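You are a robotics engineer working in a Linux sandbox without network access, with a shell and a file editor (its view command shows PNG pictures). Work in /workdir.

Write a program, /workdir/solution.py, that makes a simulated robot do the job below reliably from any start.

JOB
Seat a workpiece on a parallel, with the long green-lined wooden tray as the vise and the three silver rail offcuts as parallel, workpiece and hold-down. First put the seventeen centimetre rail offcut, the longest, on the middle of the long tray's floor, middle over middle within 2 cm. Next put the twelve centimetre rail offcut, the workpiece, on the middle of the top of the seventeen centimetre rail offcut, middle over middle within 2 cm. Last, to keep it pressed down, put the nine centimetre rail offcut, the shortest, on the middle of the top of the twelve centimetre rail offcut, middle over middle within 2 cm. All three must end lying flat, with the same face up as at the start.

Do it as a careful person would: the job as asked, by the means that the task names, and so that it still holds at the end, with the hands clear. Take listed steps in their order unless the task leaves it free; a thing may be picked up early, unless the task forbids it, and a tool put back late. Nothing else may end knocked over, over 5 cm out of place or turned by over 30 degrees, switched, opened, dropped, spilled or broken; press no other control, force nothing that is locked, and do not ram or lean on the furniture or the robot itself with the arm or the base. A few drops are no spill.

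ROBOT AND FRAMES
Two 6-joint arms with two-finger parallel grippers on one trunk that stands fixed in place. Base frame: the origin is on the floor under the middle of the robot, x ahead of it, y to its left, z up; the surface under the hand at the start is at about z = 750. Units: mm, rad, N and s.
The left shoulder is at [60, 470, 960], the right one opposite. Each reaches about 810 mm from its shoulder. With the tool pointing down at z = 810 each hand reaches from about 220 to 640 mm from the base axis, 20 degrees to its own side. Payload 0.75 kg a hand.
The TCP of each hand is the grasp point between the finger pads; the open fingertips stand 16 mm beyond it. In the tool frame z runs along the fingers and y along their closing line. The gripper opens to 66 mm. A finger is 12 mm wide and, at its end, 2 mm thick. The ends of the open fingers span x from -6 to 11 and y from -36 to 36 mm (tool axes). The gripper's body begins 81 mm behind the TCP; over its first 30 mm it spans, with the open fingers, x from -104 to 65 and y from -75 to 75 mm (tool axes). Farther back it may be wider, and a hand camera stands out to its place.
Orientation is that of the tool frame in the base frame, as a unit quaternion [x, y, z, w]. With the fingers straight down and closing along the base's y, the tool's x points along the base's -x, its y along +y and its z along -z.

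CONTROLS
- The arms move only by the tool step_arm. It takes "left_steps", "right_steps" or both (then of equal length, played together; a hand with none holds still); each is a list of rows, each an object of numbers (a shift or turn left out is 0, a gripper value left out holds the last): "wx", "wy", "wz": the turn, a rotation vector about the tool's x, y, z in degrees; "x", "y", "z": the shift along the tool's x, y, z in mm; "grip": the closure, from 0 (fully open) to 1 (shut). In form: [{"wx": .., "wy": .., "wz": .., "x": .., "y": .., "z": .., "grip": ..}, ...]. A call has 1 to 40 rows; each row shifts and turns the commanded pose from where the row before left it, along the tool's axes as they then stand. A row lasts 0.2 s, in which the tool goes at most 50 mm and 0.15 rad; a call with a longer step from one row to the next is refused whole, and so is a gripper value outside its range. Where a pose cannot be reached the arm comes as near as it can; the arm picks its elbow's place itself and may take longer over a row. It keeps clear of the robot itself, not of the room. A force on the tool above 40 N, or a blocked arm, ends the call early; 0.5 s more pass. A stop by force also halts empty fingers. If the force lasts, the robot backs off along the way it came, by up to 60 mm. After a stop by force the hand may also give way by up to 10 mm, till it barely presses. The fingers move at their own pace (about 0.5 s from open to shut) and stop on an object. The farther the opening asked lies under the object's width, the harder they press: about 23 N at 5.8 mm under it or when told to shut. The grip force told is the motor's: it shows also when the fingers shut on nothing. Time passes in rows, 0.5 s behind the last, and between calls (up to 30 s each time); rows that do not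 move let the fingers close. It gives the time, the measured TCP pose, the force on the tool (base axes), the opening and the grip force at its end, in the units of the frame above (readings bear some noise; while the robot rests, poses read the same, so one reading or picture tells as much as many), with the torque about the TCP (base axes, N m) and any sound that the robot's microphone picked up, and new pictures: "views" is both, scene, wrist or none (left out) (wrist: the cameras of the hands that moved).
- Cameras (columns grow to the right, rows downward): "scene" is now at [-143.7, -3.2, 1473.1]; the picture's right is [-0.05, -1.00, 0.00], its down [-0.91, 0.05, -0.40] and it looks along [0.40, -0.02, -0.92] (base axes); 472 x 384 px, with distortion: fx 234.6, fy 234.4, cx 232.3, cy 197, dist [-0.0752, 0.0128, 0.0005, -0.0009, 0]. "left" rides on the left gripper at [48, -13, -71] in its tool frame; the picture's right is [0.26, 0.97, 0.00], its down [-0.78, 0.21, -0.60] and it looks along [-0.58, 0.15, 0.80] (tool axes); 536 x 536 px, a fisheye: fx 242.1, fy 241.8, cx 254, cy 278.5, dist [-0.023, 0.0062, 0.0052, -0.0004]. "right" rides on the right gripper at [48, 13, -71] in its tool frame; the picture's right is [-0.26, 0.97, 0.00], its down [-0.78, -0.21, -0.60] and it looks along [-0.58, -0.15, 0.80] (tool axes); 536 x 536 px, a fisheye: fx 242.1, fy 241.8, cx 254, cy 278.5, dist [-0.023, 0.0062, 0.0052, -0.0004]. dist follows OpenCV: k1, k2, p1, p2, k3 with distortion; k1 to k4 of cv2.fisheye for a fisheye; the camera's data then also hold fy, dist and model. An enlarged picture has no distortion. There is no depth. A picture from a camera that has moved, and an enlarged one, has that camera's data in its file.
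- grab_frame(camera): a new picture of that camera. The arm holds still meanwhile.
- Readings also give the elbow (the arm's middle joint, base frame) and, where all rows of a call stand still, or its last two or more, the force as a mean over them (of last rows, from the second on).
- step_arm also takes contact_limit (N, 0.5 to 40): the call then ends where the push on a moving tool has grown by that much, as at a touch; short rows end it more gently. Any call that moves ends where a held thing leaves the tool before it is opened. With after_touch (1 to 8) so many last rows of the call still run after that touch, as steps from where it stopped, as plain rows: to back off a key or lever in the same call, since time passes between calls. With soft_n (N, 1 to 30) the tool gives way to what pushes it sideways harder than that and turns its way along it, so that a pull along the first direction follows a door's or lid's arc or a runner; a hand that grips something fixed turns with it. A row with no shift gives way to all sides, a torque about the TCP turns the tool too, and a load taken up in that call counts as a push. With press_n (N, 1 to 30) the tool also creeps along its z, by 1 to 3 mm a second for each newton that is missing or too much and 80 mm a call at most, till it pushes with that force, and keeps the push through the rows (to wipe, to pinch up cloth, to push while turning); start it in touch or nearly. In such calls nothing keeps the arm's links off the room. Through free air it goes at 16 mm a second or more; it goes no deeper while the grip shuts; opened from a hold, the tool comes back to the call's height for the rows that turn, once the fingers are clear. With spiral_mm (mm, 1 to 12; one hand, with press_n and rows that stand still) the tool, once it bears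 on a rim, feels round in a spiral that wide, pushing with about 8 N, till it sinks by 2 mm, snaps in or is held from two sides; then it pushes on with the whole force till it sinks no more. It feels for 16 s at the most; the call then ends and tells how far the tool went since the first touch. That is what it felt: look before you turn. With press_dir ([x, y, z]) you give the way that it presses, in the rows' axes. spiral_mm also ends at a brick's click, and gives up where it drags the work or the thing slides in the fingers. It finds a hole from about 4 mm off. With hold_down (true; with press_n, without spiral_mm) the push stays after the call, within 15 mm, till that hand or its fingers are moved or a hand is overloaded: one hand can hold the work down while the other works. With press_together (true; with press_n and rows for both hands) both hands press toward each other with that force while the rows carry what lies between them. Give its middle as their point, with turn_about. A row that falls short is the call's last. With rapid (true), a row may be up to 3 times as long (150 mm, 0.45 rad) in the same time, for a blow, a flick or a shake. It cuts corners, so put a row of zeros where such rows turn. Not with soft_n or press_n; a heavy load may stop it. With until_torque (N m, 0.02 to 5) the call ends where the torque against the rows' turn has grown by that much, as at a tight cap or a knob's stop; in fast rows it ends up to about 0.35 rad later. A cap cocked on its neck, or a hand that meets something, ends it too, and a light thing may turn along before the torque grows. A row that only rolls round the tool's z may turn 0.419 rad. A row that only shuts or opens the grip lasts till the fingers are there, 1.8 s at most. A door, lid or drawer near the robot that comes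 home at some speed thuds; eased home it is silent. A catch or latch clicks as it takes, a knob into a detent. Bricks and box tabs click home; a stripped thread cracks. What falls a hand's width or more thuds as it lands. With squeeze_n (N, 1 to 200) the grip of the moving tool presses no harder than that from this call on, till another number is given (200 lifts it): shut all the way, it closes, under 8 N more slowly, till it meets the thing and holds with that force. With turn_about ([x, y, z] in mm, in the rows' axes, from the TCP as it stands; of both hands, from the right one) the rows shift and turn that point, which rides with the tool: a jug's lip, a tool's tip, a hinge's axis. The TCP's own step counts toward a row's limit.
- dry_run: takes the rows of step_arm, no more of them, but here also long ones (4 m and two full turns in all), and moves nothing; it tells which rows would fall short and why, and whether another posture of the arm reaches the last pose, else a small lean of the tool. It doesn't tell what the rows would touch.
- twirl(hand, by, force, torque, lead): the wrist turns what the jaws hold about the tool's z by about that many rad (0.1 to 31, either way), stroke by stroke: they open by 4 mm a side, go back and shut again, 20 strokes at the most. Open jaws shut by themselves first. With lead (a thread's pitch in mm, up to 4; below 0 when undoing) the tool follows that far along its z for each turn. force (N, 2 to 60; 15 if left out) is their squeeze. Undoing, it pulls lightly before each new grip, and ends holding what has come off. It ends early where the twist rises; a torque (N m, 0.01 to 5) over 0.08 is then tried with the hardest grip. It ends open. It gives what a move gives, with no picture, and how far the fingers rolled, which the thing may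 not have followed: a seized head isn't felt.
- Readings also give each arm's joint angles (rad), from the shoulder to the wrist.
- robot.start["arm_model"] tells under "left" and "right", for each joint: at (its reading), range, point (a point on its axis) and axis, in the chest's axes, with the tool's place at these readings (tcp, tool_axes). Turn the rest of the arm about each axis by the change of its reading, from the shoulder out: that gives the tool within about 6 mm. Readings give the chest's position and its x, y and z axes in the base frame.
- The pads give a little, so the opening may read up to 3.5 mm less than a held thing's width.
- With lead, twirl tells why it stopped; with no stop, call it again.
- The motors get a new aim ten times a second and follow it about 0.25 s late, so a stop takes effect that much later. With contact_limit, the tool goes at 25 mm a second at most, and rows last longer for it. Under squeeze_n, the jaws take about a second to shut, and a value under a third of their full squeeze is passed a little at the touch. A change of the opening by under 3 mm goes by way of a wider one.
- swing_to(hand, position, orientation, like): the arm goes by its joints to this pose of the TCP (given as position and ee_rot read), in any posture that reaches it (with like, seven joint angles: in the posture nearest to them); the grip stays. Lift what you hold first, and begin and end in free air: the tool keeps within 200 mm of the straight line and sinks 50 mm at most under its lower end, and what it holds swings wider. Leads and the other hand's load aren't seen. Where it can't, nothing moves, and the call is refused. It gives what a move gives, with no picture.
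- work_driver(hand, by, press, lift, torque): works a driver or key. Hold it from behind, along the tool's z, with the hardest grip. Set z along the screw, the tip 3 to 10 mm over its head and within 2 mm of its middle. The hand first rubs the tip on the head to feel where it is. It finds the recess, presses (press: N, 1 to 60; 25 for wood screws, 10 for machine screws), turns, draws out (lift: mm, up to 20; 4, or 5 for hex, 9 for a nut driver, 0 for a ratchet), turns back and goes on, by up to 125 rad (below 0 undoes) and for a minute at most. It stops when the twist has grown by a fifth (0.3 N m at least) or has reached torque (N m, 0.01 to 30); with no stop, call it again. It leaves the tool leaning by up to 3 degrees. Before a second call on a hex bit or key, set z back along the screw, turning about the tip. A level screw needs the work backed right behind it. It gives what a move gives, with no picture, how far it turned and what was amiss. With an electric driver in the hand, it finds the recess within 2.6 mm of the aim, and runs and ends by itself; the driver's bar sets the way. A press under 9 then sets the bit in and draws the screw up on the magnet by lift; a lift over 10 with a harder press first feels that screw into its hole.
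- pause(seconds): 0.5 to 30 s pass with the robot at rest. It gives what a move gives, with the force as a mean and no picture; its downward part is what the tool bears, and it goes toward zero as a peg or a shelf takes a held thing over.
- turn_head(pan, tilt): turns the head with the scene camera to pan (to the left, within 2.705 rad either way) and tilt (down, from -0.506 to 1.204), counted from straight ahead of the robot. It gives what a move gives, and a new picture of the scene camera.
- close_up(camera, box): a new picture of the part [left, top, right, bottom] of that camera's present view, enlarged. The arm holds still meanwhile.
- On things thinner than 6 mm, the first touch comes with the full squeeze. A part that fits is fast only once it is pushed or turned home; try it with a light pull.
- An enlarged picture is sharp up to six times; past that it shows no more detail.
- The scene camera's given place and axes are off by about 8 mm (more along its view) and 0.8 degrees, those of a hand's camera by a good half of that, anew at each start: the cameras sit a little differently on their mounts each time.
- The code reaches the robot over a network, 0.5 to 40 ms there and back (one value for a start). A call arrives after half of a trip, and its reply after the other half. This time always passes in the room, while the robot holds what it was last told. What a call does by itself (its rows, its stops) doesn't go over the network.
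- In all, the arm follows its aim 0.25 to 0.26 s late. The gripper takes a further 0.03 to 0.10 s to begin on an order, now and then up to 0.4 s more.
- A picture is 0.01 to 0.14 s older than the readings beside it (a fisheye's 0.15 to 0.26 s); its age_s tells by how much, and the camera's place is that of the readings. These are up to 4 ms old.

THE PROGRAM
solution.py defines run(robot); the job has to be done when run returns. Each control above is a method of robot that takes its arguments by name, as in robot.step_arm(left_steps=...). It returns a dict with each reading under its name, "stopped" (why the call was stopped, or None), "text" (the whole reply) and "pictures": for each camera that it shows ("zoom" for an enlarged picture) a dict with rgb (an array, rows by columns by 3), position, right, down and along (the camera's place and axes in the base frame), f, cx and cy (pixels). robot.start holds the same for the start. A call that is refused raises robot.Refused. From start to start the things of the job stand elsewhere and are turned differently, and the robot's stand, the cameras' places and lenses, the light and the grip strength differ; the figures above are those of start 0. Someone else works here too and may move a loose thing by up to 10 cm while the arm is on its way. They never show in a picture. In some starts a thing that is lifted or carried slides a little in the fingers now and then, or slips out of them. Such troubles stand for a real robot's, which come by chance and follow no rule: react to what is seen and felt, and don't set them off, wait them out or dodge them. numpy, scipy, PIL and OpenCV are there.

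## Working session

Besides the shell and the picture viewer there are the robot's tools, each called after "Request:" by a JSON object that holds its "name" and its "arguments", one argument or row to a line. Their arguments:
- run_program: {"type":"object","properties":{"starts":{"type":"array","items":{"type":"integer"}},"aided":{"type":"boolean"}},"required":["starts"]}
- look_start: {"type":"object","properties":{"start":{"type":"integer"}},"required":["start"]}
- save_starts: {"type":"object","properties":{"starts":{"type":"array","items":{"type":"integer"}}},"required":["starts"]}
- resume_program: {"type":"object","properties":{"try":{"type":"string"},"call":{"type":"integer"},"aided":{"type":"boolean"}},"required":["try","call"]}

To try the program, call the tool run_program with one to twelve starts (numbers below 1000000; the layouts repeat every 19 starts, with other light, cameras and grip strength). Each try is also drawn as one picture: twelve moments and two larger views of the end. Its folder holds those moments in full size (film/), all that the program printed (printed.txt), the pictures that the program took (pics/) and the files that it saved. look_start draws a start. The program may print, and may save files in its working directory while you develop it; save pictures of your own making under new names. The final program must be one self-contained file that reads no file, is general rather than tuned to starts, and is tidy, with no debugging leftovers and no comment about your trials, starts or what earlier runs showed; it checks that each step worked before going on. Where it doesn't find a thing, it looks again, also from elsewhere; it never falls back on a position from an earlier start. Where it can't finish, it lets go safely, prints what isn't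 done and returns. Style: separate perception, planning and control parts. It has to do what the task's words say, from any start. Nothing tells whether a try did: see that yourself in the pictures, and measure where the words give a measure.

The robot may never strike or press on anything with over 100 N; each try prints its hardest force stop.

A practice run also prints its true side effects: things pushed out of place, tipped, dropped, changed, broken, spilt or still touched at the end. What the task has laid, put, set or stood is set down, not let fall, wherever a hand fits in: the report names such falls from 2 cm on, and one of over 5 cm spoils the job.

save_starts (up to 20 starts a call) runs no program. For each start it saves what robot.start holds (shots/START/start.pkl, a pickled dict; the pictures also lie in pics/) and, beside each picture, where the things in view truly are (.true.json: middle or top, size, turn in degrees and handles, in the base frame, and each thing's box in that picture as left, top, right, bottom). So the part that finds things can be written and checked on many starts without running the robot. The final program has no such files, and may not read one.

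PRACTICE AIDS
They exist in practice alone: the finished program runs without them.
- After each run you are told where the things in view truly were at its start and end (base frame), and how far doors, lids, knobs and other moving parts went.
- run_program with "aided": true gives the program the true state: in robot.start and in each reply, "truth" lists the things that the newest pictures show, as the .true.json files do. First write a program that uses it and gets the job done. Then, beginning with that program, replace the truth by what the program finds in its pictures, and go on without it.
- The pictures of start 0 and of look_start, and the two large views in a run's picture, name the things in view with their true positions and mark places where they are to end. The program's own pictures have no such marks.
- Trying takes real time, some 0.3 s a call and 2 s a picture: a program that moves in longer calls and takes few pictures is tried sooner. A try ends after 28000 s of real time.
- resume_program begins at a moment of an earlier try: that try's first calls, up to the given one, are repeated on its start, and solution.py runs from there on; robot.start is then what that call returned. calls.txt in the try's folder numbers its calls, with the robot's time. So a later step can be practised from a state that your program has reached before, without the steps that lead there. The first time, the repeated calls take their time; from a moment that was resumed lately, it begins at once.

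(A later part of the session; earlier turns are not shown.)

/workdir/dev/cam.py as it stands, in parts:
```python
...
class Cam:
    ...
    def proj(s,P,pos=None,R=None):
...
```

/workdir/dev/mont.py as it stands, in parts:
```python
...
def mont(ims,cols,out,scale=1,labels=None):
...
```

```bash
cd /workdir; cat > solution.py <<'E'
import os, sys, time, pickle, re
import numpy as np
from scipy.spatial.transform import Rotation as Rot
sys.path.insert(0,'/workdir/dev')
from cam import Cam
LOG=[]
def down(yaw,pitch=0,lean=0):
    return Rot.from_euler('y',lean,degrees=True)*Rot.from_euler('z',yaw,degrees=True)*Rot.from_euler('y',-pitch,degrees=True)*Rot.from_quat([0,1,0,0])
def rows(p0,R0,p1,R1,step=40,turn=0.14):
    p0=np.array(p0,float);p1=np.array(p1,float)
    rv=(R0.inv()*R1).as_rotvec()
    n=int(max(1,np.ceil(np.linalg.norm(p1-p0)/step-1e-6),np.ceil(np.linalg.norm(rv)/turn)))
    out=[];R=R0
    for i in range(n):
        d=R.inv().apply((p1-p0)/n); w=np.degrees(rv/n)
        out.append(dict(x=d[0],y=d[1],z=d[2],wx=w[0],wy=w[1],wz=w[2])); R=R*Rot.from_rotvec(rv/n)
    return out
def run(robot):
    s=robot.start; LOG.append(('start',s,None))
    cmd={h:(np.array(s[h+'_position']),Rot.from_quat(s[h+'_ee_rot'])) for h in('left','right')}
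    T={}
    def rec(tag,r):
        LOG.append((tag,r,{h:(c[0].copy(),c[1].as_quat()) for h,c in cmd.items()}))
        for t in r.get('truth',[]):
            if 'centre' in t: T[t['name'].split()[0]]=t
        if r['stopped']: print(tag,r['stopped'])
        return r
    rec('start',s)
    def go(h,p1,R1):
        rw=rows(*cmd[h],p1,R1); cmd[h]=(np.array(p1,float),R1)
        return rec('go',robot.step_arm(**{h+'_steps':rw}))
    def park(h):
        p=cmd[h][0]
        if p[2]<930: go(h,[p[0],p[1],950],cmd[h][1])
        go(h,[300,400 if h=='left' else -400,1030],down(0))
    def pic(h,tag): rec(tag,robot.grab_frame(camera=h))
    park('left');park('right')
    r=rec('head',robot.turn_head(pan=0.0,tilt=0.95))
    c=Cam(r['pictures']['scene'])
    for y0,y1 in((-560,-80),(-240,240),(80,560)):
        uv=c.proj([[x,y,760] for x in(170,650) for y in(y0,y1)])
        rec('tile',robot.close_up(camera='scene',box=[int(max(0,uv[:,0].min())),int(uv[:,1].min()),int(min(471,uv[:,0].max())),int(uv[:,1].max())]))
    h17='left' if T['seventeen']['centre'][1]>0 else 'right'
    for h,name in(('right','twelve'),('left','nine')):
        sg=1 if h=='right' else -1
        x,y,_=T[name]['centre']
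        for z in(940,860,810):
            go(h,[x,y,z],down(0)); pic(h,name)
        go(h,[x,y,900],down(0))
        if h==h17:
            x,y,_=T['seventeen']['centre']; x=max(x,242)
            for z in(940,860,815):
                go(h,[x,y,z],down(90*sg)); pic(h,'seventeen')
            go(h,[x,y,900],down(90*sg))
        x,y,_=T['capture']['centre']
        d=np.array([x-60,y+470*sg]);n=np.linalg.norm(d)
        if n>570: x,y=np.array([60,-470*sg])+d*570/n
        for z in(900,830):
            go(h,[x,y,z],down(90*sg)); pic(h,'tray')
        park(h)
    pickle.dump(LOG,open('log.pkl','wb'))
E
```

```text
(no output)
```

Request:
{"name": "run_program", "arguments": {
  "starts": [1,2,3,4,5,6,7,8,9,10],
  "aided": true
}}

```text
start 1: the program ran to its end; ended at 34 s after 39 calls; force stops 0; side effects: none; picture: runs/005_start1/film.png
truly, at the start (base frame, mm): seventeen centimetre rail offcut middle [243.0, -123.0, 763.0], turned 0.0 degrees; capture tray top [333.0, -27.0, 755.0], turned -180.0 degrees; twelve centimetre rail offcut middle [384.0, -399.0, 763.0], turned -90.0 degrees; nine centimetre rail offcut middle [405.0, 224.0, 763.0], turned -90.0 degrees; capture tray middle [333.0, -27.0, 758.0], turned -180.0 degrees; clock start button middle [521.0, -298.0, 771.0], slid to -0.0 (shut 0.0, open 3.0); clock reset button middle [521.0, -337.0, 771.0], slid to -0.0 (shut 0.0, open 3.0); clock minutes button middle [521.0, -259.0, 771.0], slid to -0.0 (shut 0.0, open 3.0); clock rocker middle [569.0, -320.0, 813.0], turned to -6.0 degrees (shut -6.0, open 6.0); clock power switch middle [521.0, -385.0, 772.0], slid to 14.0 (shut 0.0, open 14.0); chess clock middle [563.0, -320.0, 779.0], turned -90.0 degrees; eraser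 middle [515.0, -185.0, 756.0], turned -15.0 degrees; score card middle [560.0, -90.0, 750.0], turned -86.0 degrees; sponge middle [550.0, 215.0, 766.0]; battery lid middle [610.0, -320.0, 778.0], turned to -0.0 degrees (shut 0.0, open 88.0); rubber stamp middle [670.0, 40.0, 789.0], turned -80.0 degrees
truly, at the end (base frame, mm): seventeen centimetre rail offcut middle [243.0, -123.0, 763.0], turned 0.0 degrees; capture tray top [333.0, -27.0, 755.0], turned -180.0 degrees; twelve centimetre rail offcut middle [384.0, -399.0, 763.0], turned -90.0 degrees; nine centimetre rail offcut middle [321.0, 196.0, 763.0], turned -93.0 degrees; weighing tray middle [430.0, 370.0, 758.0], turned -90.0 degrees; clock reset button middle [521.0, -337.0, 771.0], slid to -0.0 (shut 0.0, open 3.0); clock rocker middle [569.0, -320.0, 813.0], turned to -6.0 degrees (shut -6.0, open 6.0); clock start button middle [521.0, -298.0, 771.0], slid to -0.0 (shut 0.0, open 3.0); clock minutes button middle [521.0, -259.0, 771.0], slid to -0.0 (shut 0.0, open 3.0); chess clock middle [563.0, -320.0, 779.0], turned -90.0 degrees; kitchen scale tare button middle [564.0, 315.0, 769.0], slid to -0.0 (shut 0.0, open 2.0); battery lid middle [610.0, -320.0, 778.0], turned to -0.0 degrees (shut 0.0, open 88.0); sponge middle [550.0, 215.0, 766.0]; eraser middle [515.0, -185.0, 756.0], turned -15.0 degrees; black king middle [608.0, -613.0, 834.0], turned -96.0 degrees; kitchen scale middle [650.0, 370.0, 759.0], turned -90.0 degrees
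truly, parts that move: clock start button slides from 0 (shut) to 3 (open) mm: -0 at the start, -0 to -0 on the way, -0 at the end; clock reset button slides from 0 (shut) to 3 (open) mm: -0 at the start, -0 to -0 on the way, -0 at the end; clock minutes button slides from 0 (shut) to 3 (open) mm: -0 at the start, -0 to -0 on the way, -0 at the end; clock rocker turns from -6 (shut) to 6 (open) degrees: -6 at the start, -6 to -6 on the way, -6 at the end; clock power switch slides from 0 (shut) to 14 (open) mm: 14 at the start, 14 to 14 on the way, 14 at the end; battery lid turns from 0 (shut) to 88 (open) degrees: -0 at the start, -0 to -0 on the way, -0 at the end; battery lid catch slides from 0 (shut) to 9 (open) mm: 0 at the start, 0 to 0 on the way, 0 at the end; kitchen scale tare button slides from 0 (shut) to 2 (open) mm: -0 at the start, -0 to -0 on the way, -0 at the end

start 2: the program ran to its end; ended at 35 s after 39 calls; force stops 0; side effects: none; picture: runs/005_start2/film.png
truly, at the start (base frame, mm): seventeen centimetre rail offcut middle [323.0, -74.0, 763.0], turned 0.0 degrees; capture tray top [491.0, -25.0, 755.0], turned -2.0 degrees; twelve centimetre rail offcut middle [404.0, -244.0, 763.0], turned -90.0 degrees; nine centimetre rail offcut middle [432.0, 181.0, 763.0], turned -90.0 degrees; clock rocker middle [619.0, -320.0, 813.0], turned to -6.0 degrees (shut -6.0, open 6.0); clock start button middle [571.0, -298.0, 771.0], slid to -0.0 (shut 0.0, open 3.0); clock reset button middle [571.0, -337.0, 771.0], slid to -0.0 (shut 0.0, open 3.0); clock minutes button middle [571.0, -259.0, 771.0], slid to -0.0 (shut 0.0, open 3.0); clock power switch middle [571.0, -385.0, 772.0], slid to 14.0 (shut 0.0, open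 14.0); chess clock middle [613.0, -320.0, 779.0], turned -90.0 degrees; eraser middle [565.0, -185.0, 756.0], turned -15.0 degrees; battery lid middle [660.0, -320.0, 778.0], turned to -0.0 degrees (shut 0.0, open 88.0); battery lid catch middle [666.0, -358.0, 781.0], slid to 0.0 (shut 0.0, open 9.0); capture tray middle [491.0, -25.0, 758.0], turned -2.0 degrees; score card middle [610.0, -90.0, 750.0], turned -86.0 degrees; sponge middle [600.0, 215.0, 766.0]
truly, at the end (base frame, mm): seventeen centimetre rail offcut middle [323.0, -74.0, 763.0], turned 0.0 degrees; capture tray top [491.0, -25.0, 755.0], turned -2.0 degrees; twelve centimetre rail offcut middle [404.0, -244.0, 763.0], turned -90.0 degrees; nine centimetre rail offcut middle [432.0, 181.0, 763.0], turned -90.0 degrees; weighing tray middle [480.0, 370.0, 758.0], turned -90.0 degrees; clock reset button middle [571.0, -337.0, 771.0], slid to -0.0 (shut 0.0, open 3.0); clock start button middle [571.0, -298.0, 771.0], slid to -0.0 (shut 0.0, open 3.0); clock rocker middle [619.0, -320.0, 813.0], turned to -6.0 degrees (shut -6.0, open 6.0); clock minutes button middle [571.0, -259.0, 771.0], slid to -0.0 (shut 0.0, open 3.0); kitchen scale tare button middle [614.0, 315.0, 769.0], slid to -0.0 (shut 0.0, open 2.0); chess clock middle [613.0, -320.0, 779.0], turned -90.0 degrees; eraser middle [565.0, -185.0, 756.0], turned -15.0 degrees; sponge middle [600.0, 215.0, 766.0]
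truly, parts that move: clock rocker turns from -6 (shut) to 6 (open) degrees: -6 at the start, -6 to -6 on the way, -6 at the end; clock start button slides from 0 (shut) to 3 (open) mm: -0 at the start, -0 to -0 on the way, -0 at the end; clock reset button slides from 0 (shut) to 3 (open) mm: -0 at the start, -0 to -0 on the way, -0 at the end; clock minutes button slides from 0 (shut) to 3 (open) mm: -0 at the start, -0 to -0 on the way, -0 at the end; clock power switch slides from 0 (shut) to 14 (open) mm: 14 at the start, 14 to 14 on the way, 14 at the end; battery lid turns from 0 (shut) to 88 (open) degrees: -0 at the start, -0 to -0 on the way, -0 at the end; battery lid catch slides from 0 (shut) to 9 (open) mm: 0 at the start, 0 to 0 on the way, 0 at the end; kitchen scale tare button slides from 0 (shut) to 2 (open) mm: -0 at the start, -0 to -0 on the way, -0 at the end

start 3: the program ran to its end; ended at 34 s after 39 calls; force stops 0; side effects: none; picture: runs/005_start3/film.png
truly, at the start (base frame, mm): seventeen centimetre rail offcut middle [253.0, 27.0, 763.0], turned 0.0 degrees; capture tray top [376.0, -114.0, 755.0], turned -6.0 degrees; twelve centimetre rail offcut middle [263.0, -292.0, 763.0], turned -90.0 degrees; nine centimetre rail offcut middle [412.0, 327.0, 763.0], turned -90.0 degrees; sponge middle [550.0, 265.0, 766.0]; capture tray middle [376.0, -114.0, 758.0], turned -6.0 degrees; weighing tray middle [430.0, 420.0, 758.0], turned -90.0 degrees; eraser middle [515.0, -135.0, 756.0], turned -15.0 degrees; clock minutes button middle [521.0, -209.0, 771.0], slid to -0.0 (shut 0.0, open 3.0); rubber stamp middle [670.0, 90.0, 789.0], turned -80.0 degrees; clock start button middle [521.0, -248.0, 771.0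], slid to -0.0 (shut 0.0, open 3.0); score card middle [560.0, -40.0, 750.0], turned -86.0 degrees; clock rocker middle [569.0, -270.0, 813.0], turned to -6.0 degrees (shut -6.0, open 6.0); clock reset button middle [521.0, -287.0, 771.0], slid to -0.0 (shut 0.0, open 3.0); chess clock middle [563.0, -270.0, 779.0], turned -90.0 degrees; pencil middle [635.0, -40.0, 754.0], turned -96.0 degrees
truly, at the end (base frame, mm): seventeen centimetre rail offcut middle [253.0, 27.0, 763.0], turned 0.0 degrees; capture tray top [376.0, -114.0, 755.0], turned -6.0 degrees; twelve centimetre rail offcut middle [263.0, -292.0, 763.0], turned -90.0 degrees; nine centimetre rail offcut middle [412.0, 327.0, 763.0], turned -90.0 degrees; weighing tray middle [430.0, 420.0, 758.0], turned -90.0 degrees; clock power switch middle [521.0, -335.0, 772.0], slid to 14.0 (shut 0.0, open 14.0); clock reset button middle [521.0, -287.0, 771.0], slid to -0.0 (shut 0.0, open 3.0); clock rocker middle [569.0, -270.0, 813.0], turned to -6.0 degrees (shut -6.0, open 6.0); kitchen scale tare button middle [564.0, 365.0, 769.0], slid to -0.0 (shut 0.0, open 2.0); sponge middle [550.0, 265.0, 766.0]; chess clock middle [563.0, -270.0, 779.0], turned -90.0 degrees; capture tray middle [376.0, -114.0, 758.0], turned -6.0 degrees; black king middle [608.0, -563.0, 834.0], turned -96.0 degrees; battery lid middle [610.0, -270.0, 778.0], turned to -0.0 degrees (shut 0.0, open 88.0); eraser middle [515.0, -135.0, 756.0], turned -15.0 degrees; black pawn middle [663.0, -512.0, 813.0], turned -90.0 degrees
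truly, parts that move: clock minutes button slides from 0 (shut) to 3 (open) mm: -0 at the start, -0 to -0 on the way, -0 at the end; clock start button slides from 0 (shut) to 3 (open) mm: -0 at the start, -0 to -0 on the way, -0 at the end; clock rocker turns from -6 (shut) to 6 (open) degrees: -6 at the start, -6 to -6 on the way, -6 at the end; clock reset button slides from 0 (shut) to 3 (open) mm: -0 at the start, -0 to -0 on the way, -0 at the end; battery lid turns from 0 (shut) to 88 (open) degrees: -0 at the start, -0 to -0 on the way, -0 at the end; clock power switch slides from 0 (shut) to 14 (open) mm: 14 at the start, 14 to 14 on the way, 14 at the end; battery lid catch slides from 0 (shut) to 9 (open) mm: 0 at the start, 0 to 0 on the way, 0 at the end; kitchen scale tare button slides from 0 (shut) to 2 (open) mm: -0 at the start, -0 to -0 on the way, -0 at the end

start 4: the program ran to its end; ended at 35 s after 39 calls; force stops 0; side effects: none; picture: runs/005_start4/film.png
truly, at the start (base frame, mm): seventeen centimetre rail offcut middle [235.0, -58.0, 763.0], turned 0.0 degrees; capture tray top [380.0, -50.0, 755.0], turned 0.0 degrees; twelve centimetre rail offcut middle [290.0, -374.0, 763.0], turned -90.0 degrees; nine centimetre rail offcut middle [267.0, 185.0, 763.0], turned -90.0 degrees; capture tray middle [380.0, -50.0, 758.0], turned 0.0 degrees; clock rocker middle [569.0, -320.0, 813.0], turned to -6.0 degrees (shut -6.0, open 6.0); clock reset button middle [521.0, -337.0, 771.0], slid to -0.0 (shut 0.0, open 3.0); clock start button middle [521.0, -298.0, 771.0], slid to -0.0 (shut 0.0, open 3.0); chess clock middle [563.0, -320.0, 779.0], turned -90.0 degrees; battery lid catch middle [616.0, -358.0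, 781.0], slid to 0.0 (shut 0.0, open 9.0); battery lid middle [610.0, -320.0, 778.0], turned to -0.0 degrees (shut 0.0, open 88.0); sponge middle [550.0, 215.0, 766.0]; eraser middle [515.0, -185.0, 756.0], turned -15.0 degrees; score card middle [560.0, -90.0, 750.0], turned -86.0 degrees; black king middle [608.0, -613.0, 834.0], turned -96.0 degrees; weighing tray middle [430.0, 370.0, 758.0], turned -90.0 degrees
truly, at the end (base frame, mm): seventeen centimetre rail offcut middle [235.0, -58.0, 763.0], turned 0.0 degrees; capture tray top [380.0, -50.0, 755.0], turned 0.0 degrees; twelve centimetre rail offcut middle [290.0, -374.0, 763.0], turned -90.0 degrees; nine centimetre rail offcut middle [267.0, 185.0, 763.0], turned -90.0 degrees; weighing tray middle [430.0, 370.0, 758.0], turned -90.0 degrees; clock power switch middle [521.0, -385.0, 772.0], slid to 14.0 (shut 0.0, open 14.0); clock reset button middle [521.0, -337.0, 771.0], slid to -0.0 (shut 0.0, open 3.0); clock rocker middle [569.0, -320.0, 813.0], turned to -6.0 degrees (shut -6.0, open 6.0); clock start button middle [521.0, -298.0, 771.0], slid to -0.0 (shut 0.0, open 3.0); clock minutes button middle [521.0, -259.0, 771.0], slid to -0.0 (shut 0.0, open 3.0); kitchen scale tare button middle [564.0, 315.0, 769.0], slid to -0.0 (shut 0.0, open 2.0); chess clock middle [563.0, -320.0, 779.0], turned -90.0 degrees; sponge middle [550.0, 215.0, 766.0]; battery lid middle [610.0, -320.0, 778.0], turned to -0.0 degrees (shut 0.0, open 88.0); eraser middle [515.0, -185.0, 756.0], turned -15.0 degrees; black king middle [608.0, -613.0, 834.0], turned -96.0 degrees
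truly, parts that move: clock rocker turns from -6 (shut) to 6 (open) degrees: -6 at the start, -6 to -6 on the way, -6 at the end; clock reset button slides from 0 (shut) to 3 (open) mm: -0 at the start, -0 to -0 on the way, -0 at the end; clock start button slides from 0 (shut) to 3 (open) mm: -0 at the start, -0 to -0 on the way, -0 at the end; battery lid catch slides from 0 (shut) to 9 (open) mm: 0 at the start, 0 to 0 on the way, 0 at the end; battery lid turns from 0 (shut) to 88 (open) degrees: -0 at the start, -0 to -0 on the way, -0 at the end; clock power switch slides from 0 (shut) to 14 (open) mm: 14 at the start, 14 to 14 on the way, 14 at the end; clock minutes button slides from 0 (shut) to 3 (open) mm: -0 at the start, -0 to -0 on the way, -0 at the end; kitchen scale tare button slides from 0 (shut) to 2 (open) mm: -0 at the start, -0 to -0 on the way, -0 at the end

start 5: the program ran to its end; ended at 34 s after 39 calls; force stops 0; side effects: none; picture: runs/005_start5/film.png
truly, at the start (base frame, mm): seventeen centimetre rail offcut middle [257.0, -127.0, 763.0], turned 0.0 degrees; capture tray top [380.0, -8.0, 755.0], turned -176.0 degrees; twelve centimetre rail offcut middle [317.0, -301.0, 763.0], turned -90.0 degrees; nine centimetre rail offcut middle [307.0, 242.0, 763.0], turned -90.0 degrees; capture tray middle [380.0, -8.0, 758.0], turned -176.0 degrees; clock minutes button middle [521.0, -259.0, 771.0], slid to -0.0 (shut 0.0, open 3.0); clock rocker middle [569.0, -320.0, 813.0], turned to -6.0 degrees (shut -6.0, open 6.0); clock start button middle [521.0, -298.0, 771.0], slid to -0.0 (shut 0.0, open 3.0); clock reset button middle [521.0, -337.0, 771.0], slid to -0.0 (shut 0.0, open 3.0); eraser middle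 [515.0, -185.0, 756.0], turned -15.0 degrees; chess clock middle [563.0, -320.0, 779.0], turned -90.0 degrees; clock power switch middle [521.0, -385.0, 772.0], slid to 14.0 (shut 0.0, open 14.0); sponge middle [550.0, 215.0, 766.0]; score card middle [560.0, -90.0, 750.0], turned -86.0 degrees; battery lid middle [610.0, -320.0, 778.0], turned to -0.0 degrees (shut 0.0, open 88.0); battery lid catch middle [616.0, -358.0, 781.0], slid to 0.0 (shut 0.0, open 9.0)
truly, at the end (base frame, mm): seventeen centimetre rail offcut middle [257.0, -127.0, 763.0], turned 0.0 degrees; capture tray top [380.0, -8.0, 755.0], turned -176.0 degrees; twelve centimetre rail offcut middle [317.0, -301.0, 763.0], turned -90.0 degrees; nine centimetre rail offcut middle [307.0, 242.0, 763.0], turned -90.0 degrees; weighing tray middle [430.0, 370.0, 758.0], turned -90.0 degrees; clock reset button middle [521.0, -337.0, 771.0], slid to -0.0 (shut 0.0, open 3.0); clock rocker middle [569.0, -320.0, 813.0], turned to -6.0 degrees (shut -6.0, open 6.0); clock start button middle [521.0, -298.0, 771.0], slid to -0.0 (shut 0.0, open 3.0); clock minutes button middle [521.0, -259.0, 771.0], slid to -0.0 (shut 0.0, open 3.0); chess clock middle [563.0, -320.0, 779.0], turned -90.0 degrees; kitchen scale tare button middle [564.0, 315.0, 769.0], slid to -0.0 (shut 0.0, open 2.0); sponge middle [550.0, 215.0, 766.0]; battery lid middle [610.0, -320.0, 778.0], turned to -0.0 degrees (shut 0.0, open 88.0); eraser middle [515.0, -185.0, 756.0], turned -15.0 degrees; black king middle [608.0, -613.0, 834.0], turned -96.0 degrees; kitchen scale middle [650.0, 370.0, 759.0], turned -90.0 degrees
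truly, parts that move: clock minutes button slides from 0 (shut) to 3 (open) mm: -0 at the start, -0 to -0 on the way, -0 at the end; clock rocker turns from -6 (shut) to 6 (open) degrees: -6 at the start, -6 to -6 on the way, -6 at the end; clock start button slides from 0 (shut) to 3 (open) mm: -0 at the start, -0 to -0 on the way, -0 at the end; clock reset button slides from 0 (shut) to 3 (open) mm: -0 at the start, -0 to -0 on the way, -0 at the end; clock power switch slides from 0 (shut) to 14 (open) mm: 14 at the start, 14 to 14 on the way, 14 at the end; battery lid turns from 0 (shut) to 88 (open) degrees: -0 at the start, -0 to -0 on the way, -0 at the end; battery lid catch slides from 0 (shut) to 9 (open) mm: 0 at the start, 0 to 0 on the way, 0 at the end; kitchen scale tare button slides from 0 (shut) to 2 (open) mm: -0 at the start, -0 to -0 on the way, -0 at the end

start 6: the program ran to its end; ended at 35 s after 39 calls; force stops 0; side effects: none; picture: runs/005_start6/film.png
truly, at the start (base frame, mm): seventeen centimetre rail offcut middle [283.0, -133.0, 763.0], turned 0.0 degrees; capture tray top [386.0, -120.0, 755.0], turned 5.0 degrees; twelve centimetre rail offcut middle [370.0, -307.0, 763.0], turned -90.0 degrees; nine centimetre rail offcut middle [378.0, 134.0, 763.0], turned -90.0 degrees; capture tray middle [386.0, -120.0, 758.0], turned 5.0 degrees; clock rocker middle [569.0, -320.0, 813.0], turned to -6.0 degrees (shut -6.0, open 6.0); clock start button middle [521.0, -298.0, 771.0], slid to -0.0 (shut 0.0, open 3.0); clock minutes button middle [521.0, -259.0, 771.0], slid to -0.0 (shut 0.0, open 3.0); clock reset button middle [521.0, -337.0, 771.0], slid to -0.0 (shut 0.0, open 3.0); clock power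 switch middle [521.0, -385.0, 772.0], slid to 14.0 (shut 0.0, open 14.0); chess clock middle [563.0, -320.0, 779.0], turned -90.0 degrees; eraser middle [515.0, -185.0, 756.0], turned -15.0 degrees; score card middle [560.0, -90.0, 750.0], turned -86.0 degrees; sponge middle [550.0, 215.0, 766.0]; battery lid middle [610.0, -320.0, 778.0], turned to -0.0 degrees (shut 0.0, open 88.0); rubber stamp middle [670.0, 40.0, 789.0], turned -80.0 degrees
truly, at the end (base frame, mm): seventeen centimetre rail offcut middle [283.0, -133.0, 763.0], turned 0.0 degrees; capture tray top [386.0, -120.0, 755.0], turned 5.0 degrees; twelve centimetre rail offcut middle [370.0, -307.0, 763.0], turned -90.0 degrees; nine centimetre rail offcut middle [378.0, 134.0, 763.0], turned -90.0 degrees; weighing tray middle [430.0, 370.0, 758.0], turned -90.0 degrees; clock reset button middle [521.0, -337.0, 771.0], slid to -0.0 (shut 0.0, open 3.0); clock rocker middle [569.0, -320.0, 813.0], turned to -6.0 degrees (shut -6.0, open 6.0); clock start button middle [521.0, -298.0, 771.0], slid to -0.0 (shut 0.0, open 3.0); clock minutes button middle [521.0, -259.0, 771.0], slid to -0.0 (shut 0.0, open 3.0); chess clock middle [563.0, -320.0, 779.0], turned -90.0 degrees; kitchen scale tare button middle [564.0, 315.0, 769.0], slid to -0.0 (shut 0.0, open 2.0); capture tray middle [386.0, -120.0, 758.0], turned 5.0 degrees; sponge middle [550.0, 215.0, 766.0]; battery lid middle [610.0, -320.0, 778.0], turned to -0.0 degrees (shut 0.0, open 88.0); eraser middle [515.0, -185.0, 756.0], turned -15.0 degrees; black king middle [608.0, -613.0, 834.0], turned -96.0 degrees
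truly, parts that move: clock rocker turns from -6 (shut) to 6 (open) degrees: -6 at the start, -6 to -6 on the way, -6 at the end; clock start button slides from 0 (shut) to 3 (open) mm: -0 at the start, -0 to -0 on the way, -0 at the end; clock minutes button slides from 0 (shut) to 3 (open) mm: -0 at the start, -0 to -0 on the way, -0 at the end; clock reset button slides from 0 (shut) to 3 (open) mm: -0 at the start, -0 to -0 on the way, -0 at the end; clock power switch slides from 0 (shut) to 14 (open) mm: 14 at the start, 14 to 14 on the way, 14 at the end; battery lid turns from 0 (shut) to 88 (open) degrees: -0 at the start, -0 to -0 on the way, -0 at the end; battery lid catch slides from 0 (shut) to 9 (open) mm: 0 at the start, 0 to 0 on the way, 0 at the end; kitchen scale tare button slides from 0 (shut) to 2 (open) mm: -0 at the start, -0 to -0 on the way, -0 at the end

start 7: the program ran to its end; ended at 36 s after 39 calls; force stops 0; side effects: none; picture: runs/005_start7/film.png
truly, at the start (base frame, mm): seventeen centimetre rail offcut middle [325.0, -51.0, 763.0], turned 0.0 degrees; capture tray top [422.0, 9.0, 755.0], turned 178.0 degrees; twelve centimetre rail offcut middle [473.0, -235.0, 763.0], turned -90.0 degrees; nine centimetre rail offcut middle [333.0, 233.0, 763.0], turned -90.0 degrees; clock minutes button middle [571.0, -159.0, 771.0], slid to -0.0 (shut 0.0, open 3.0); clock start button middle [571.0, -198.0, 771.0], slid to -0.0 (shut 0.0, open 3.0); capture tray middle [422.0, 9.0, 758.0], turned 178.0 degrees; clock reset button middle [571.0, -237.0, 771.0], slid to -0.0 (shut 0.0, open 3.0); clock rocker middle [619.0, -220.0, 813.0], turned to -6.0 degrees (shut -6.0, open 6.0); eraser middle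 [565.0, -85.0, 756.0], turned -15.0 degrees; chess clock middle [613.0, -220.0, 779.0], turned -90.0 degrees; score card middle [610.0, 10.0, 750.0], turned -86.0 degrees; pencil middle [685.0, 10.0, 754.0], turned -96.0 degrees; sponge middle [600.0, 315.0, 766.0]
truly, at the end (base frame, mm): seventeen centimetre rail offcut middle [325.0, -51.0, 763.0], turned 0.0 degrees; capture tray top [422.0, 9.0, 755.0], turned 178.0 degrees; twelve centimetre rail offcut middle [446.0, -143.0, 763.0], turned -89.0 degrees; nine centimetre rail offcut middle [333.0, 233.0, 763.0], turned -90.0 degrees; weighing tray middle [480.0, 470.0, 758.0], turned -90.0 degrees; clock power switch middle [571.0, -285.0, 772.0], slid to 14.0 (shut 0.0, open 14.0); clock reset button middle [571.0, -237.0, 771.0], slid to -0.0 (shut 0.0, open 3.0); sponge middle [600.0, 315.0, 766.0]; kitchen scale tare button middle [614.0, 415.0, 769.0], slid to -0.0 (shut 0.0, open 2.0); clock start button middle [571.0, -198.0, 771.0], slid to -0.0 (shut 0.0, open 3.0); clock rocker middle [619.0, -220.0, 813.0], turned to -6.0 degrees (shut -6.0, open 6.0); black king middle [658.0, -513.0, 834.0], turned -96.0 degrees; clock minutes button middle [571.0, -159.0, 771.0], slid to -0.0 (shut 0.0, open 3.0); chess clock middle [613.0, -220.0, 779.0], turned -90.0 degrees
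truly, parts that move: clock minutes button slides from 0 (shut) to 3 (open) mm: -0 at the start, -0 to -0 on the way, -0 at the end; clock start button slides from 0 (shut) to 3 (open) mm: -0 at the start, -0 to -0 on the way, -0 at the end; clock reset button slides from 0 (shut) to 3 (open) mm: -0 at the start, -0 to -0 on the way, -0 at the end; clock rocker turns from -6 (shut) to 6 (open) degrees: -6 at the start, -6 to -6 on the way, -6 at the end; kitchen scale tare button slides from 0 (shut) to 2 (open) mm: -0 at the start, -0 to -0 on the way, -0 at the end; clock power switch slides from 0 (shut) to 14 (open) mm: 14 at the start, 14 to 14 on the way, 14 at the end; battery lid turns from 0 (shut) to 88 (open) degrees: -0 at the start, -0 to -0 on the way, -0 at the end; ink pad lid turns from 0 (shut) to 130 (open) degrees: -0 at the start, -0 to -0 on the way, -0 at the end

start 8: the program ran to its end; ended at 36 s after 39 calls; force stops 0; side effects: none; picture: runs/005_start8/film.png
truly, at the start (base frame, mm): seventeen centimetre rail offcut middle [234.0, -20.0, 763.0], turned 0.0 degrees; capture tray top [353.0, -62.0, 755.0], turned -174.0 degrees; twelve centimetre rail offcut middle [293.0, -224.0, 763.0], turned -90.0 degrees; nine centimetre rail offcut middle [277.0, 216.0, 763.0], turned -90.0 degrees; clock minutes button middle [521.0, -209.0, 771.0], slid to -0.0 (shut 0.0, open 3.0); clock start button middle [521.0, -248.0, 771.0], slid to -0.0 (shut 0.0, open 3.0); capture tray middle [353.0, -62.0, 758.0], turned -174.0 degrees; clock rocker middle [569.0, -270.0, 813.0], turned to -6.0 degrees (shut -6.0, open 6.0); eraser middle [515.0, -135.0, 756.0], turned -15.0 degrees; clock reset button middle [521.0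, -287.0, 771.0], slid to -0.0 (shut 0.0, open 3.0); chess clock middle [563.0, -270.0, 779.0], turned -90.0 degrees; battery lid middle [610.0, -270.0, 778.0], turned to -0.0 degrees (shut 0.0, open 88.0); score card middle [560.0, -40.0, 750.0], turned -86.0 degrees; sponge middle [550.0, 265.0, 766.0]; pencil middle [635.0, -40.0, 754.0], turned -96.0 degrees; weighing tray middle [430.0, 420.0, 758.0], turned -90.0 degrees
truly, at the end (base frame, mm): seventeen centimetre rail offcut middle [234.0, -20.0, 763.0], turned 0.0 degrees; capture tray top [353.0, -62.0, 755.0], turned -174.0 degrees; twelve centimetre rail offcut middle [293.0, -224.0, 763.0], turned -90.0 degrees; nine centimetre rail offcut middle [272.0, 140.0, 763.0], turned -89.0 degrees; weighing tray middle [430.0, 420.0, 758.0], turned -90.0 degrees; clock power switch middle [521.0, -335.0, 772.0], slid to 14.0 (shut 0.0, open 14.0); clock reset button middle [521.0, -287.0, 771.0], slid to -0.0 (shut 0.0, open 3.0); clock rocker middle [569.0, -270.0, 813.0], turned to -6.0 degrees (shut -6.0, open 6.0); kitchen scale tare button middle [564.0, 365.0, 769.0], slid to -0.0 (shut 0.0, open 2.0); sponge middle [550.0, 265.0, 766.0]; chess clock middle [563.0, -270.0, 779.0], turned -90.0 degrees; black king middle [608.0, -563.0, 834.0], turned -96.0 degrees; black pawn middle [663.0, -512.0, 813.0], turned -90.0 degrees; eraser middle [515.0, -135.0, 756.0], turned -15.0 degrees; kitchen scale middle [650.0, 420.0, 759.0], turned -90.0 degrees; capture tray middle [353.0, -62.0, 758.0], turned -174.0 degrees
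truly, parts that move: clock minutes button slides from 0 (shut) to 3 (open) mm: -0 at the start, -0 to -0 on the way, -0 at the end; clock start button slides from 0 (shut) to 3 (open) mm: -0 at the start, -0 to -0 on the way, -0 at the end; clock rocker turns from -6 (shut) to 6 (open) degrees: -6 at the start, -6 to -6 on the way, -6 at the end; clock reset button slides from 0 (shut) to 3 (open) mm: -0 at the start, -0 to -0 on the way, -0 at the end; battery lid turns from 0 (shut) to 88 (open) degrees: -0 at the start, -0 to -0 on the way, -0 at the end; clock power switch slides from 0 (shut) to 14 (open) mm: 14 at the start, 14 to 14 on the way, 14 at the end; battery lid catch slides from 0 (shut) to 9 (open) mm: 0 at the start, 0 to 0 on the way, 0 at the end; kitchen scale tare button slides from 0 (shut) to 2 (open) mm: -0 at the start, -0 to -0 on the way, -0 at the end

start 9: the program ran to its end; ended at 36 s after 39 calls; force stops 0; side effects: none; picture: runs/005_start9/film.png
truly, at the start (base frame, mm): seventeen centimetre rail offcut middle [229.0, -77.0, 763.0], turned 0.0 degrees; capture tray top [444.0, -42.0, 755.0], turned -1.0 degrees; twelve centimetre rail offcut middle [426.0, -291.0, 763.0], turned -90.0 degrees; nine centimetre rail offcut middle [321.0, 144.0, 763.0], turned -90.0 degrees; capture tray middle [444.0, -42.0, 758.0], turned -1.0 degrees; eraser middle [515.0, -235.0, 756.0], turned -15.0 degrees; clock minutes button middle [521.0, -309.0, 771.0], slid to -0.0 (shut 0.0, open 3.0); clock start button middle [521.0, -348.0, 771.0], slid to -0.0 (shut 0.0, open 3.0); clock rocker middle [569.0, -370.0, 813.0], turned to -6.0 degrees (shut -6.0, open 6.0); score card middle [560.0, -140.0, 750.0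], turned -86.0 degrees; sponge middle [550.0, 165.0, 766.0]; chess clock middle [563.0, -370.0, 779.0], turned -90.0 degrees; clock power switch middle [521.0, -435.0, 772.0], slid to 14.0 (shut 0.0, open 14.0); battery lid middle [610.0, -370.0, 778.0], turned to -0.0 degrees (shut 0.0, open 88.0); pencil middle [635.0, -140.0, 754.0], turned -96.0 degrees; weighing tray middle [430.0, 320.0, 758.0], turned -90.0 degrees
truly, at the end (base frame, mm): seventeen centimetre rail offcut middle [229.0, -77.0, 763.0], turned 0.0 degrees; capture tray top [444.0, -42.0, 755.0], turned -1.0 degrees; twelve centimetre rail offcut middle [426.0, -291.0, 763.0], turned -90.0 degrees; nine centimetre rail offcut middle [321.0, 144.0, 763.0], turned -90.0 degrees; weighing tray middle [430.0, 320.0, 758.0], turned -90.0 degrees; clock reset button middle [521.0, -387.0, 771.0], slid to -0.0 (shut 0.0, open 3.0); clock start button middle [521.0, -348.0, 771.0], slid to -0.0 (shut 0.0, open 3.0); clock rocker middle [569.0, -370.0, 813.0], turned to -6.0 degrees (shut -6.0, open 6.0); clock minutes button middle [521.0, -309.0, 771.0], slid to -0.0 (shut 0.0, open 3.0); chess clock middle [563.0, -370.0, 779.0], turned -90.0 degrees; eraser middle [515.0, -235.0, 756.0], turned -15.0 degrees; kitchen scale tare button middle [564.0, 265.0, 769.0], slid to -0.0 (shut 0.0, open 2.0); battery lid middle [610.0, -370.0, 778.0], turned to -0.0 degrees (shut 0.0, open 88.0); sponge middle [550.0, 165.0, 766.0]; kitchen scale middle [650.0, 320.0, 759.0], turned -90.0 degrees
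truly, parts that move: clock minutes button slides from 0 (shut) to 3 (open) mm: -0 at the start, -0 to -0 on the way, -0 at the end; clock start button slides from 0 (shut) to 3 (open) mm: -0 at the start, -0 to -0 on the way, -0 at the end; clock rocker turns from -6 (shut) to 6 (open) degrees: -6 at the start, -6 to -6 on the way, -6 at the end; clock power switch slides from 0 (shut) to 14 (open) mm: 14 at the start, 14 to 14 on the way, 14 at the end; battery lid turns from 0 (shut) to 88 (open) degrees: -0 at the start, -0 to -0 on the way, -0 at the end; clock reset button slides from 0 (shut) to 3 (open) mm: -0 at the start, -0 to -0 on the way, -0 at the end; battery lid catch slides from 0 (shut) to 9 (open) mm: 0 at the start, 0 to 0 on the way, 0 at the end; kitchen scale tare button slides from 0 (shut) to 2 (open) mm: -0 at the start, -0 to -0 on the way, -0 at the end

start 10: the program ran to its end; ended at 35 s after 39 calls; force stops 0; side effects: none; picture: runs/005_start10/film.png
truly, at the start (base frame, mm): seventeen centimetre rail offcut middle [300.0, 1.0, 763.0], turned 0.0 degrees; capture tray top [469.0, 74.0, 755.0], turned -3.0 degrees; twelve centimetre rail offcut middle [433.0, -310.0, 763.0], turned -90.0 degrees; nine centimetre rail offcut middle [297.0, 158.0, 763.0], turned -90.0 degrees; capture tray middle [469.0, 74.0, 758.0], turned -3.0 degrees; clock start button middle [571.0, -198.0, 771.0], slid to -0.0 (shut 0.0, open 3.0); clock minutes button middle [571.0, -159.0, 771.0], slid to -0.0 (shut 0.0, open 3.0); clock reset button middle [571.0, -237.0, 771.0], slid to -0.0 (shut 0.0, open 3.0); clock rocker middle [619.0, -220.0, 813.0], turned to -6.0 degrees (shut -6.0, open 6.0); eraser middle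 [565.0, -85.0, 756.0], turned -15.0 degrees; chess clock middle [613.0, -220.0, 779.0], turned -90.0 degrees; sponge middle [600.0, 315.0, 766.0]; battery lid middle [660.0, -220.0, 778.0], turned to -0.0 degrees (shut 0.0, open 88.0); score card middle [610.0, 10.0, 750.0], turned -86.0 degrees; weighing tray middle [480.0, 470.0, 758.0], turned -90.0 degrees; rubber stamp middle [720.0, 140.0, 789.0], turned -80.0 degrees
truly, at the end (base frame, mm): seventeen centimetre rail offcut middle [300.0, 1.0, 763.0], turned 0.0 degrees; capture tray top [469.0, 74.0, 755.0], turned -3.0 degrees; twelve centimetre rail offcut middle [433.0, -310.0, 763.0], turned -90.0 degrees; nine centimetre rail offcut middle [297.0, 158.0, 763.0], turned -90.0 degrees; weighing tray middle [480.0, 470.0, 758.0], turned -90.0 degrees; clock power switch middle [571.0, -285.0, 772.0], slid to 14.0 (shut 0.0, open 14.0); sponge middle [600.0, 315.0, 766.0]; kitchen scale tare button middle [614.0, 415.0, 769.0], slid to -0.0 (shut 0.0, open 2.0); clock reset button middle [571.0, -237.0, 771.0], slid to -0.0 (shut 0.0, open 3.0); clock rocker middle [619.0, -220.0, 813.0], turned to -6.0 degrees (shut -6.0, open 6.0); clock start button middle [571.0, -198.0, 771.0], slid to -0.0 (shut 0.0, open 3.0); black king middle [658.0, -513.0, 834.0], turned -96.0 degrees; chess clock middle [613.0, -220.0, 779.0], turned -90.0 degrees; clock minutes button middle [571.0, -159.0, 771.0], slid to -0.0 (shut 0.0, open 3.0)
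truly, parts that move: clock start button slides from 0 (shut) to 3 (open) mm: -0 at the start, -0 to -0 on the way, -0 at the end; clock minutes button slides from 0 (shut) to 3 (open) mm: -0 at the start, -0 to -0 on the way, -0 at the end; clock reset button slides from 0 (shut) to 3 (open) mm: -0 at the start, -0 to -0 on the way, -0 at the end; clock rocker turns from -6 (shut) to 6 (open) degrees: -6 at the start, -6 to -6 on the way, -6 at the end; battery lid turns from 0 (shut) to 88 (open) degrees: -0 at the start, -0 to -0 on the way, -0 at the end; clock power switch slides from 0 (shut) to 14 (open) mm: 14 at the start, 14 to 14 on the way, 14 at the end; kitchen scale tare button slides from 0 (shut) to 2 (open) mm: -0 at the start, -0 to -0 on the way, -0 at the end; ink pad lid turns from 0 (shut) to 130 (open) degrees: -0 at the start, -0 to -0 on the way, -0 at the end
```

```bash
cd /workdir; cat > dev/data.py <<'E'
import pickle,glob,numpy as np
def load(path):
    """yields (tag, camera name, picture, readings, truth dict, cmd)"""
    L=pickle.load(open(path,'rb'));T={};out=[]
    for e in L:
        tag,r=e[:2]
        if 'right_position' in r:last=r
        for t in r.get('truth',[]):
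            if 'centre' in t: T[t['name'].split()[0]]=t
        if tag=='start':continue
        for k,p in r.get('pictures',{}).items(): out.append((tag,k,p,last,dict(T),e[2] if len(e)>2 else None))
    return out
E
cat > dev/v1.py <<'E'
import sys;sys.path.insert(0,'dev')
from cam import *;from data import *;from mont import mont
def ortho(c,z,x0,x1,y0,y1,res):
    X,Y=np.meshgrid(np.arange(x1,x0,-res),np.arange(y1,y0,-res),indexing='ij')
    uv=c.proj(np.stack([X,Y,X*0+z],-1)).astype(np.float32)
    return cv2.remap(c.rgb,uv[...,0],uv[...,1],cv2.INTER_LINEAR)[...,::-1]
ims=[];lab=[]
for s in (1,4,7,9):
    D=load(f'runs/005_start{s}/log.pkl')
    for (tag,k,p,r,T,_),(y0,y1) in zip([d for d in D if d[0]=='tile'][::-1],((80,560),(-240,240),(-560,-80))):
        ims.append(ortho(Cam(p),775,170,560,y0,y1,1.0));lab.append(f'{s} f={p["f"]}')
mont(ims,3,'dev/a.png',1,lab)
E
python3 dev/v1.py
```

```text
(no output)
```

View /workdir/dev/a.png

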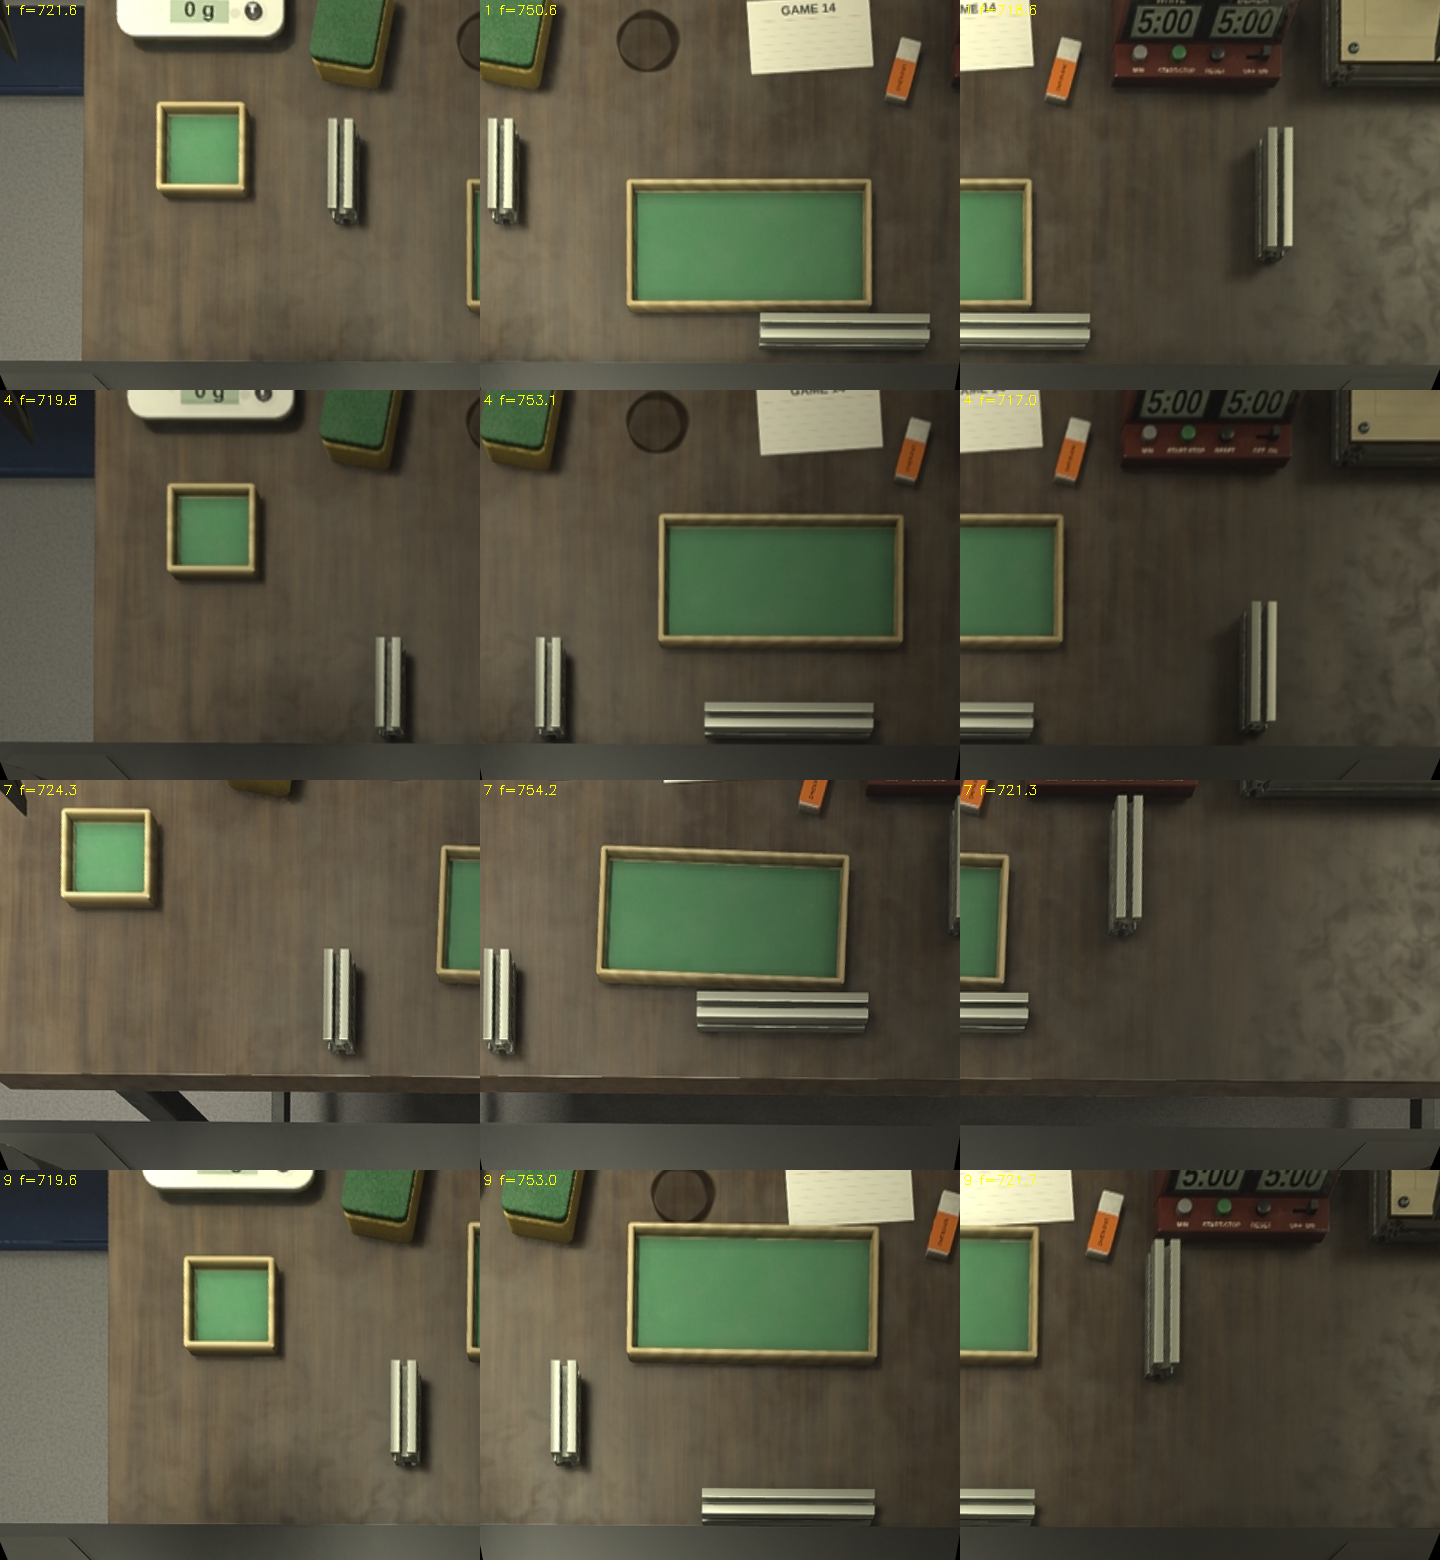

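```bash
cd /workdir; cat > dev/v2.py <<'E'
import sys;sys.path.insert(0,'dev')
from cam import *;from data import *;from mont import mont
def ortho(c,z,C,yaw,L,W,res):
    U,V=np.meshgrid(np.arange(L,-L,-res),np.arange(W,-W,-res),indexing='ij');a=np.radians(yaw)
    uv=c.proj(np.stack([C[0]+U*np.cos(a)-V*np.sin(a),C[1]+U*np.sin(a)+V*np.cos(a),U*0+z],-1)).astype(np.float32)
    return cv2.remap(c.rgb,uv[...,0],uv[...,1],cv2.INTER_LINEAR)[...,::-1]
ims=[];lab=[]
for s in range(1,11):
    D=load(f'runs/005_start{s}/log.pkl')
    for (tag,k,p,r,T,_) in D:
        if tag in('twelve','nine','seventeen'):
            ims.append(ortho(Cam(p),775,T[tag]['centre'],T[tag]['yaw']+90 if not(tag=='seventeen' and k=='left') else -90,120,40,1.0));lab.append(f'{s}')
mont(ims,18,'dev/a.png',1,lab)
E
python3 dev/v2.py
```

```text
(no output)
```

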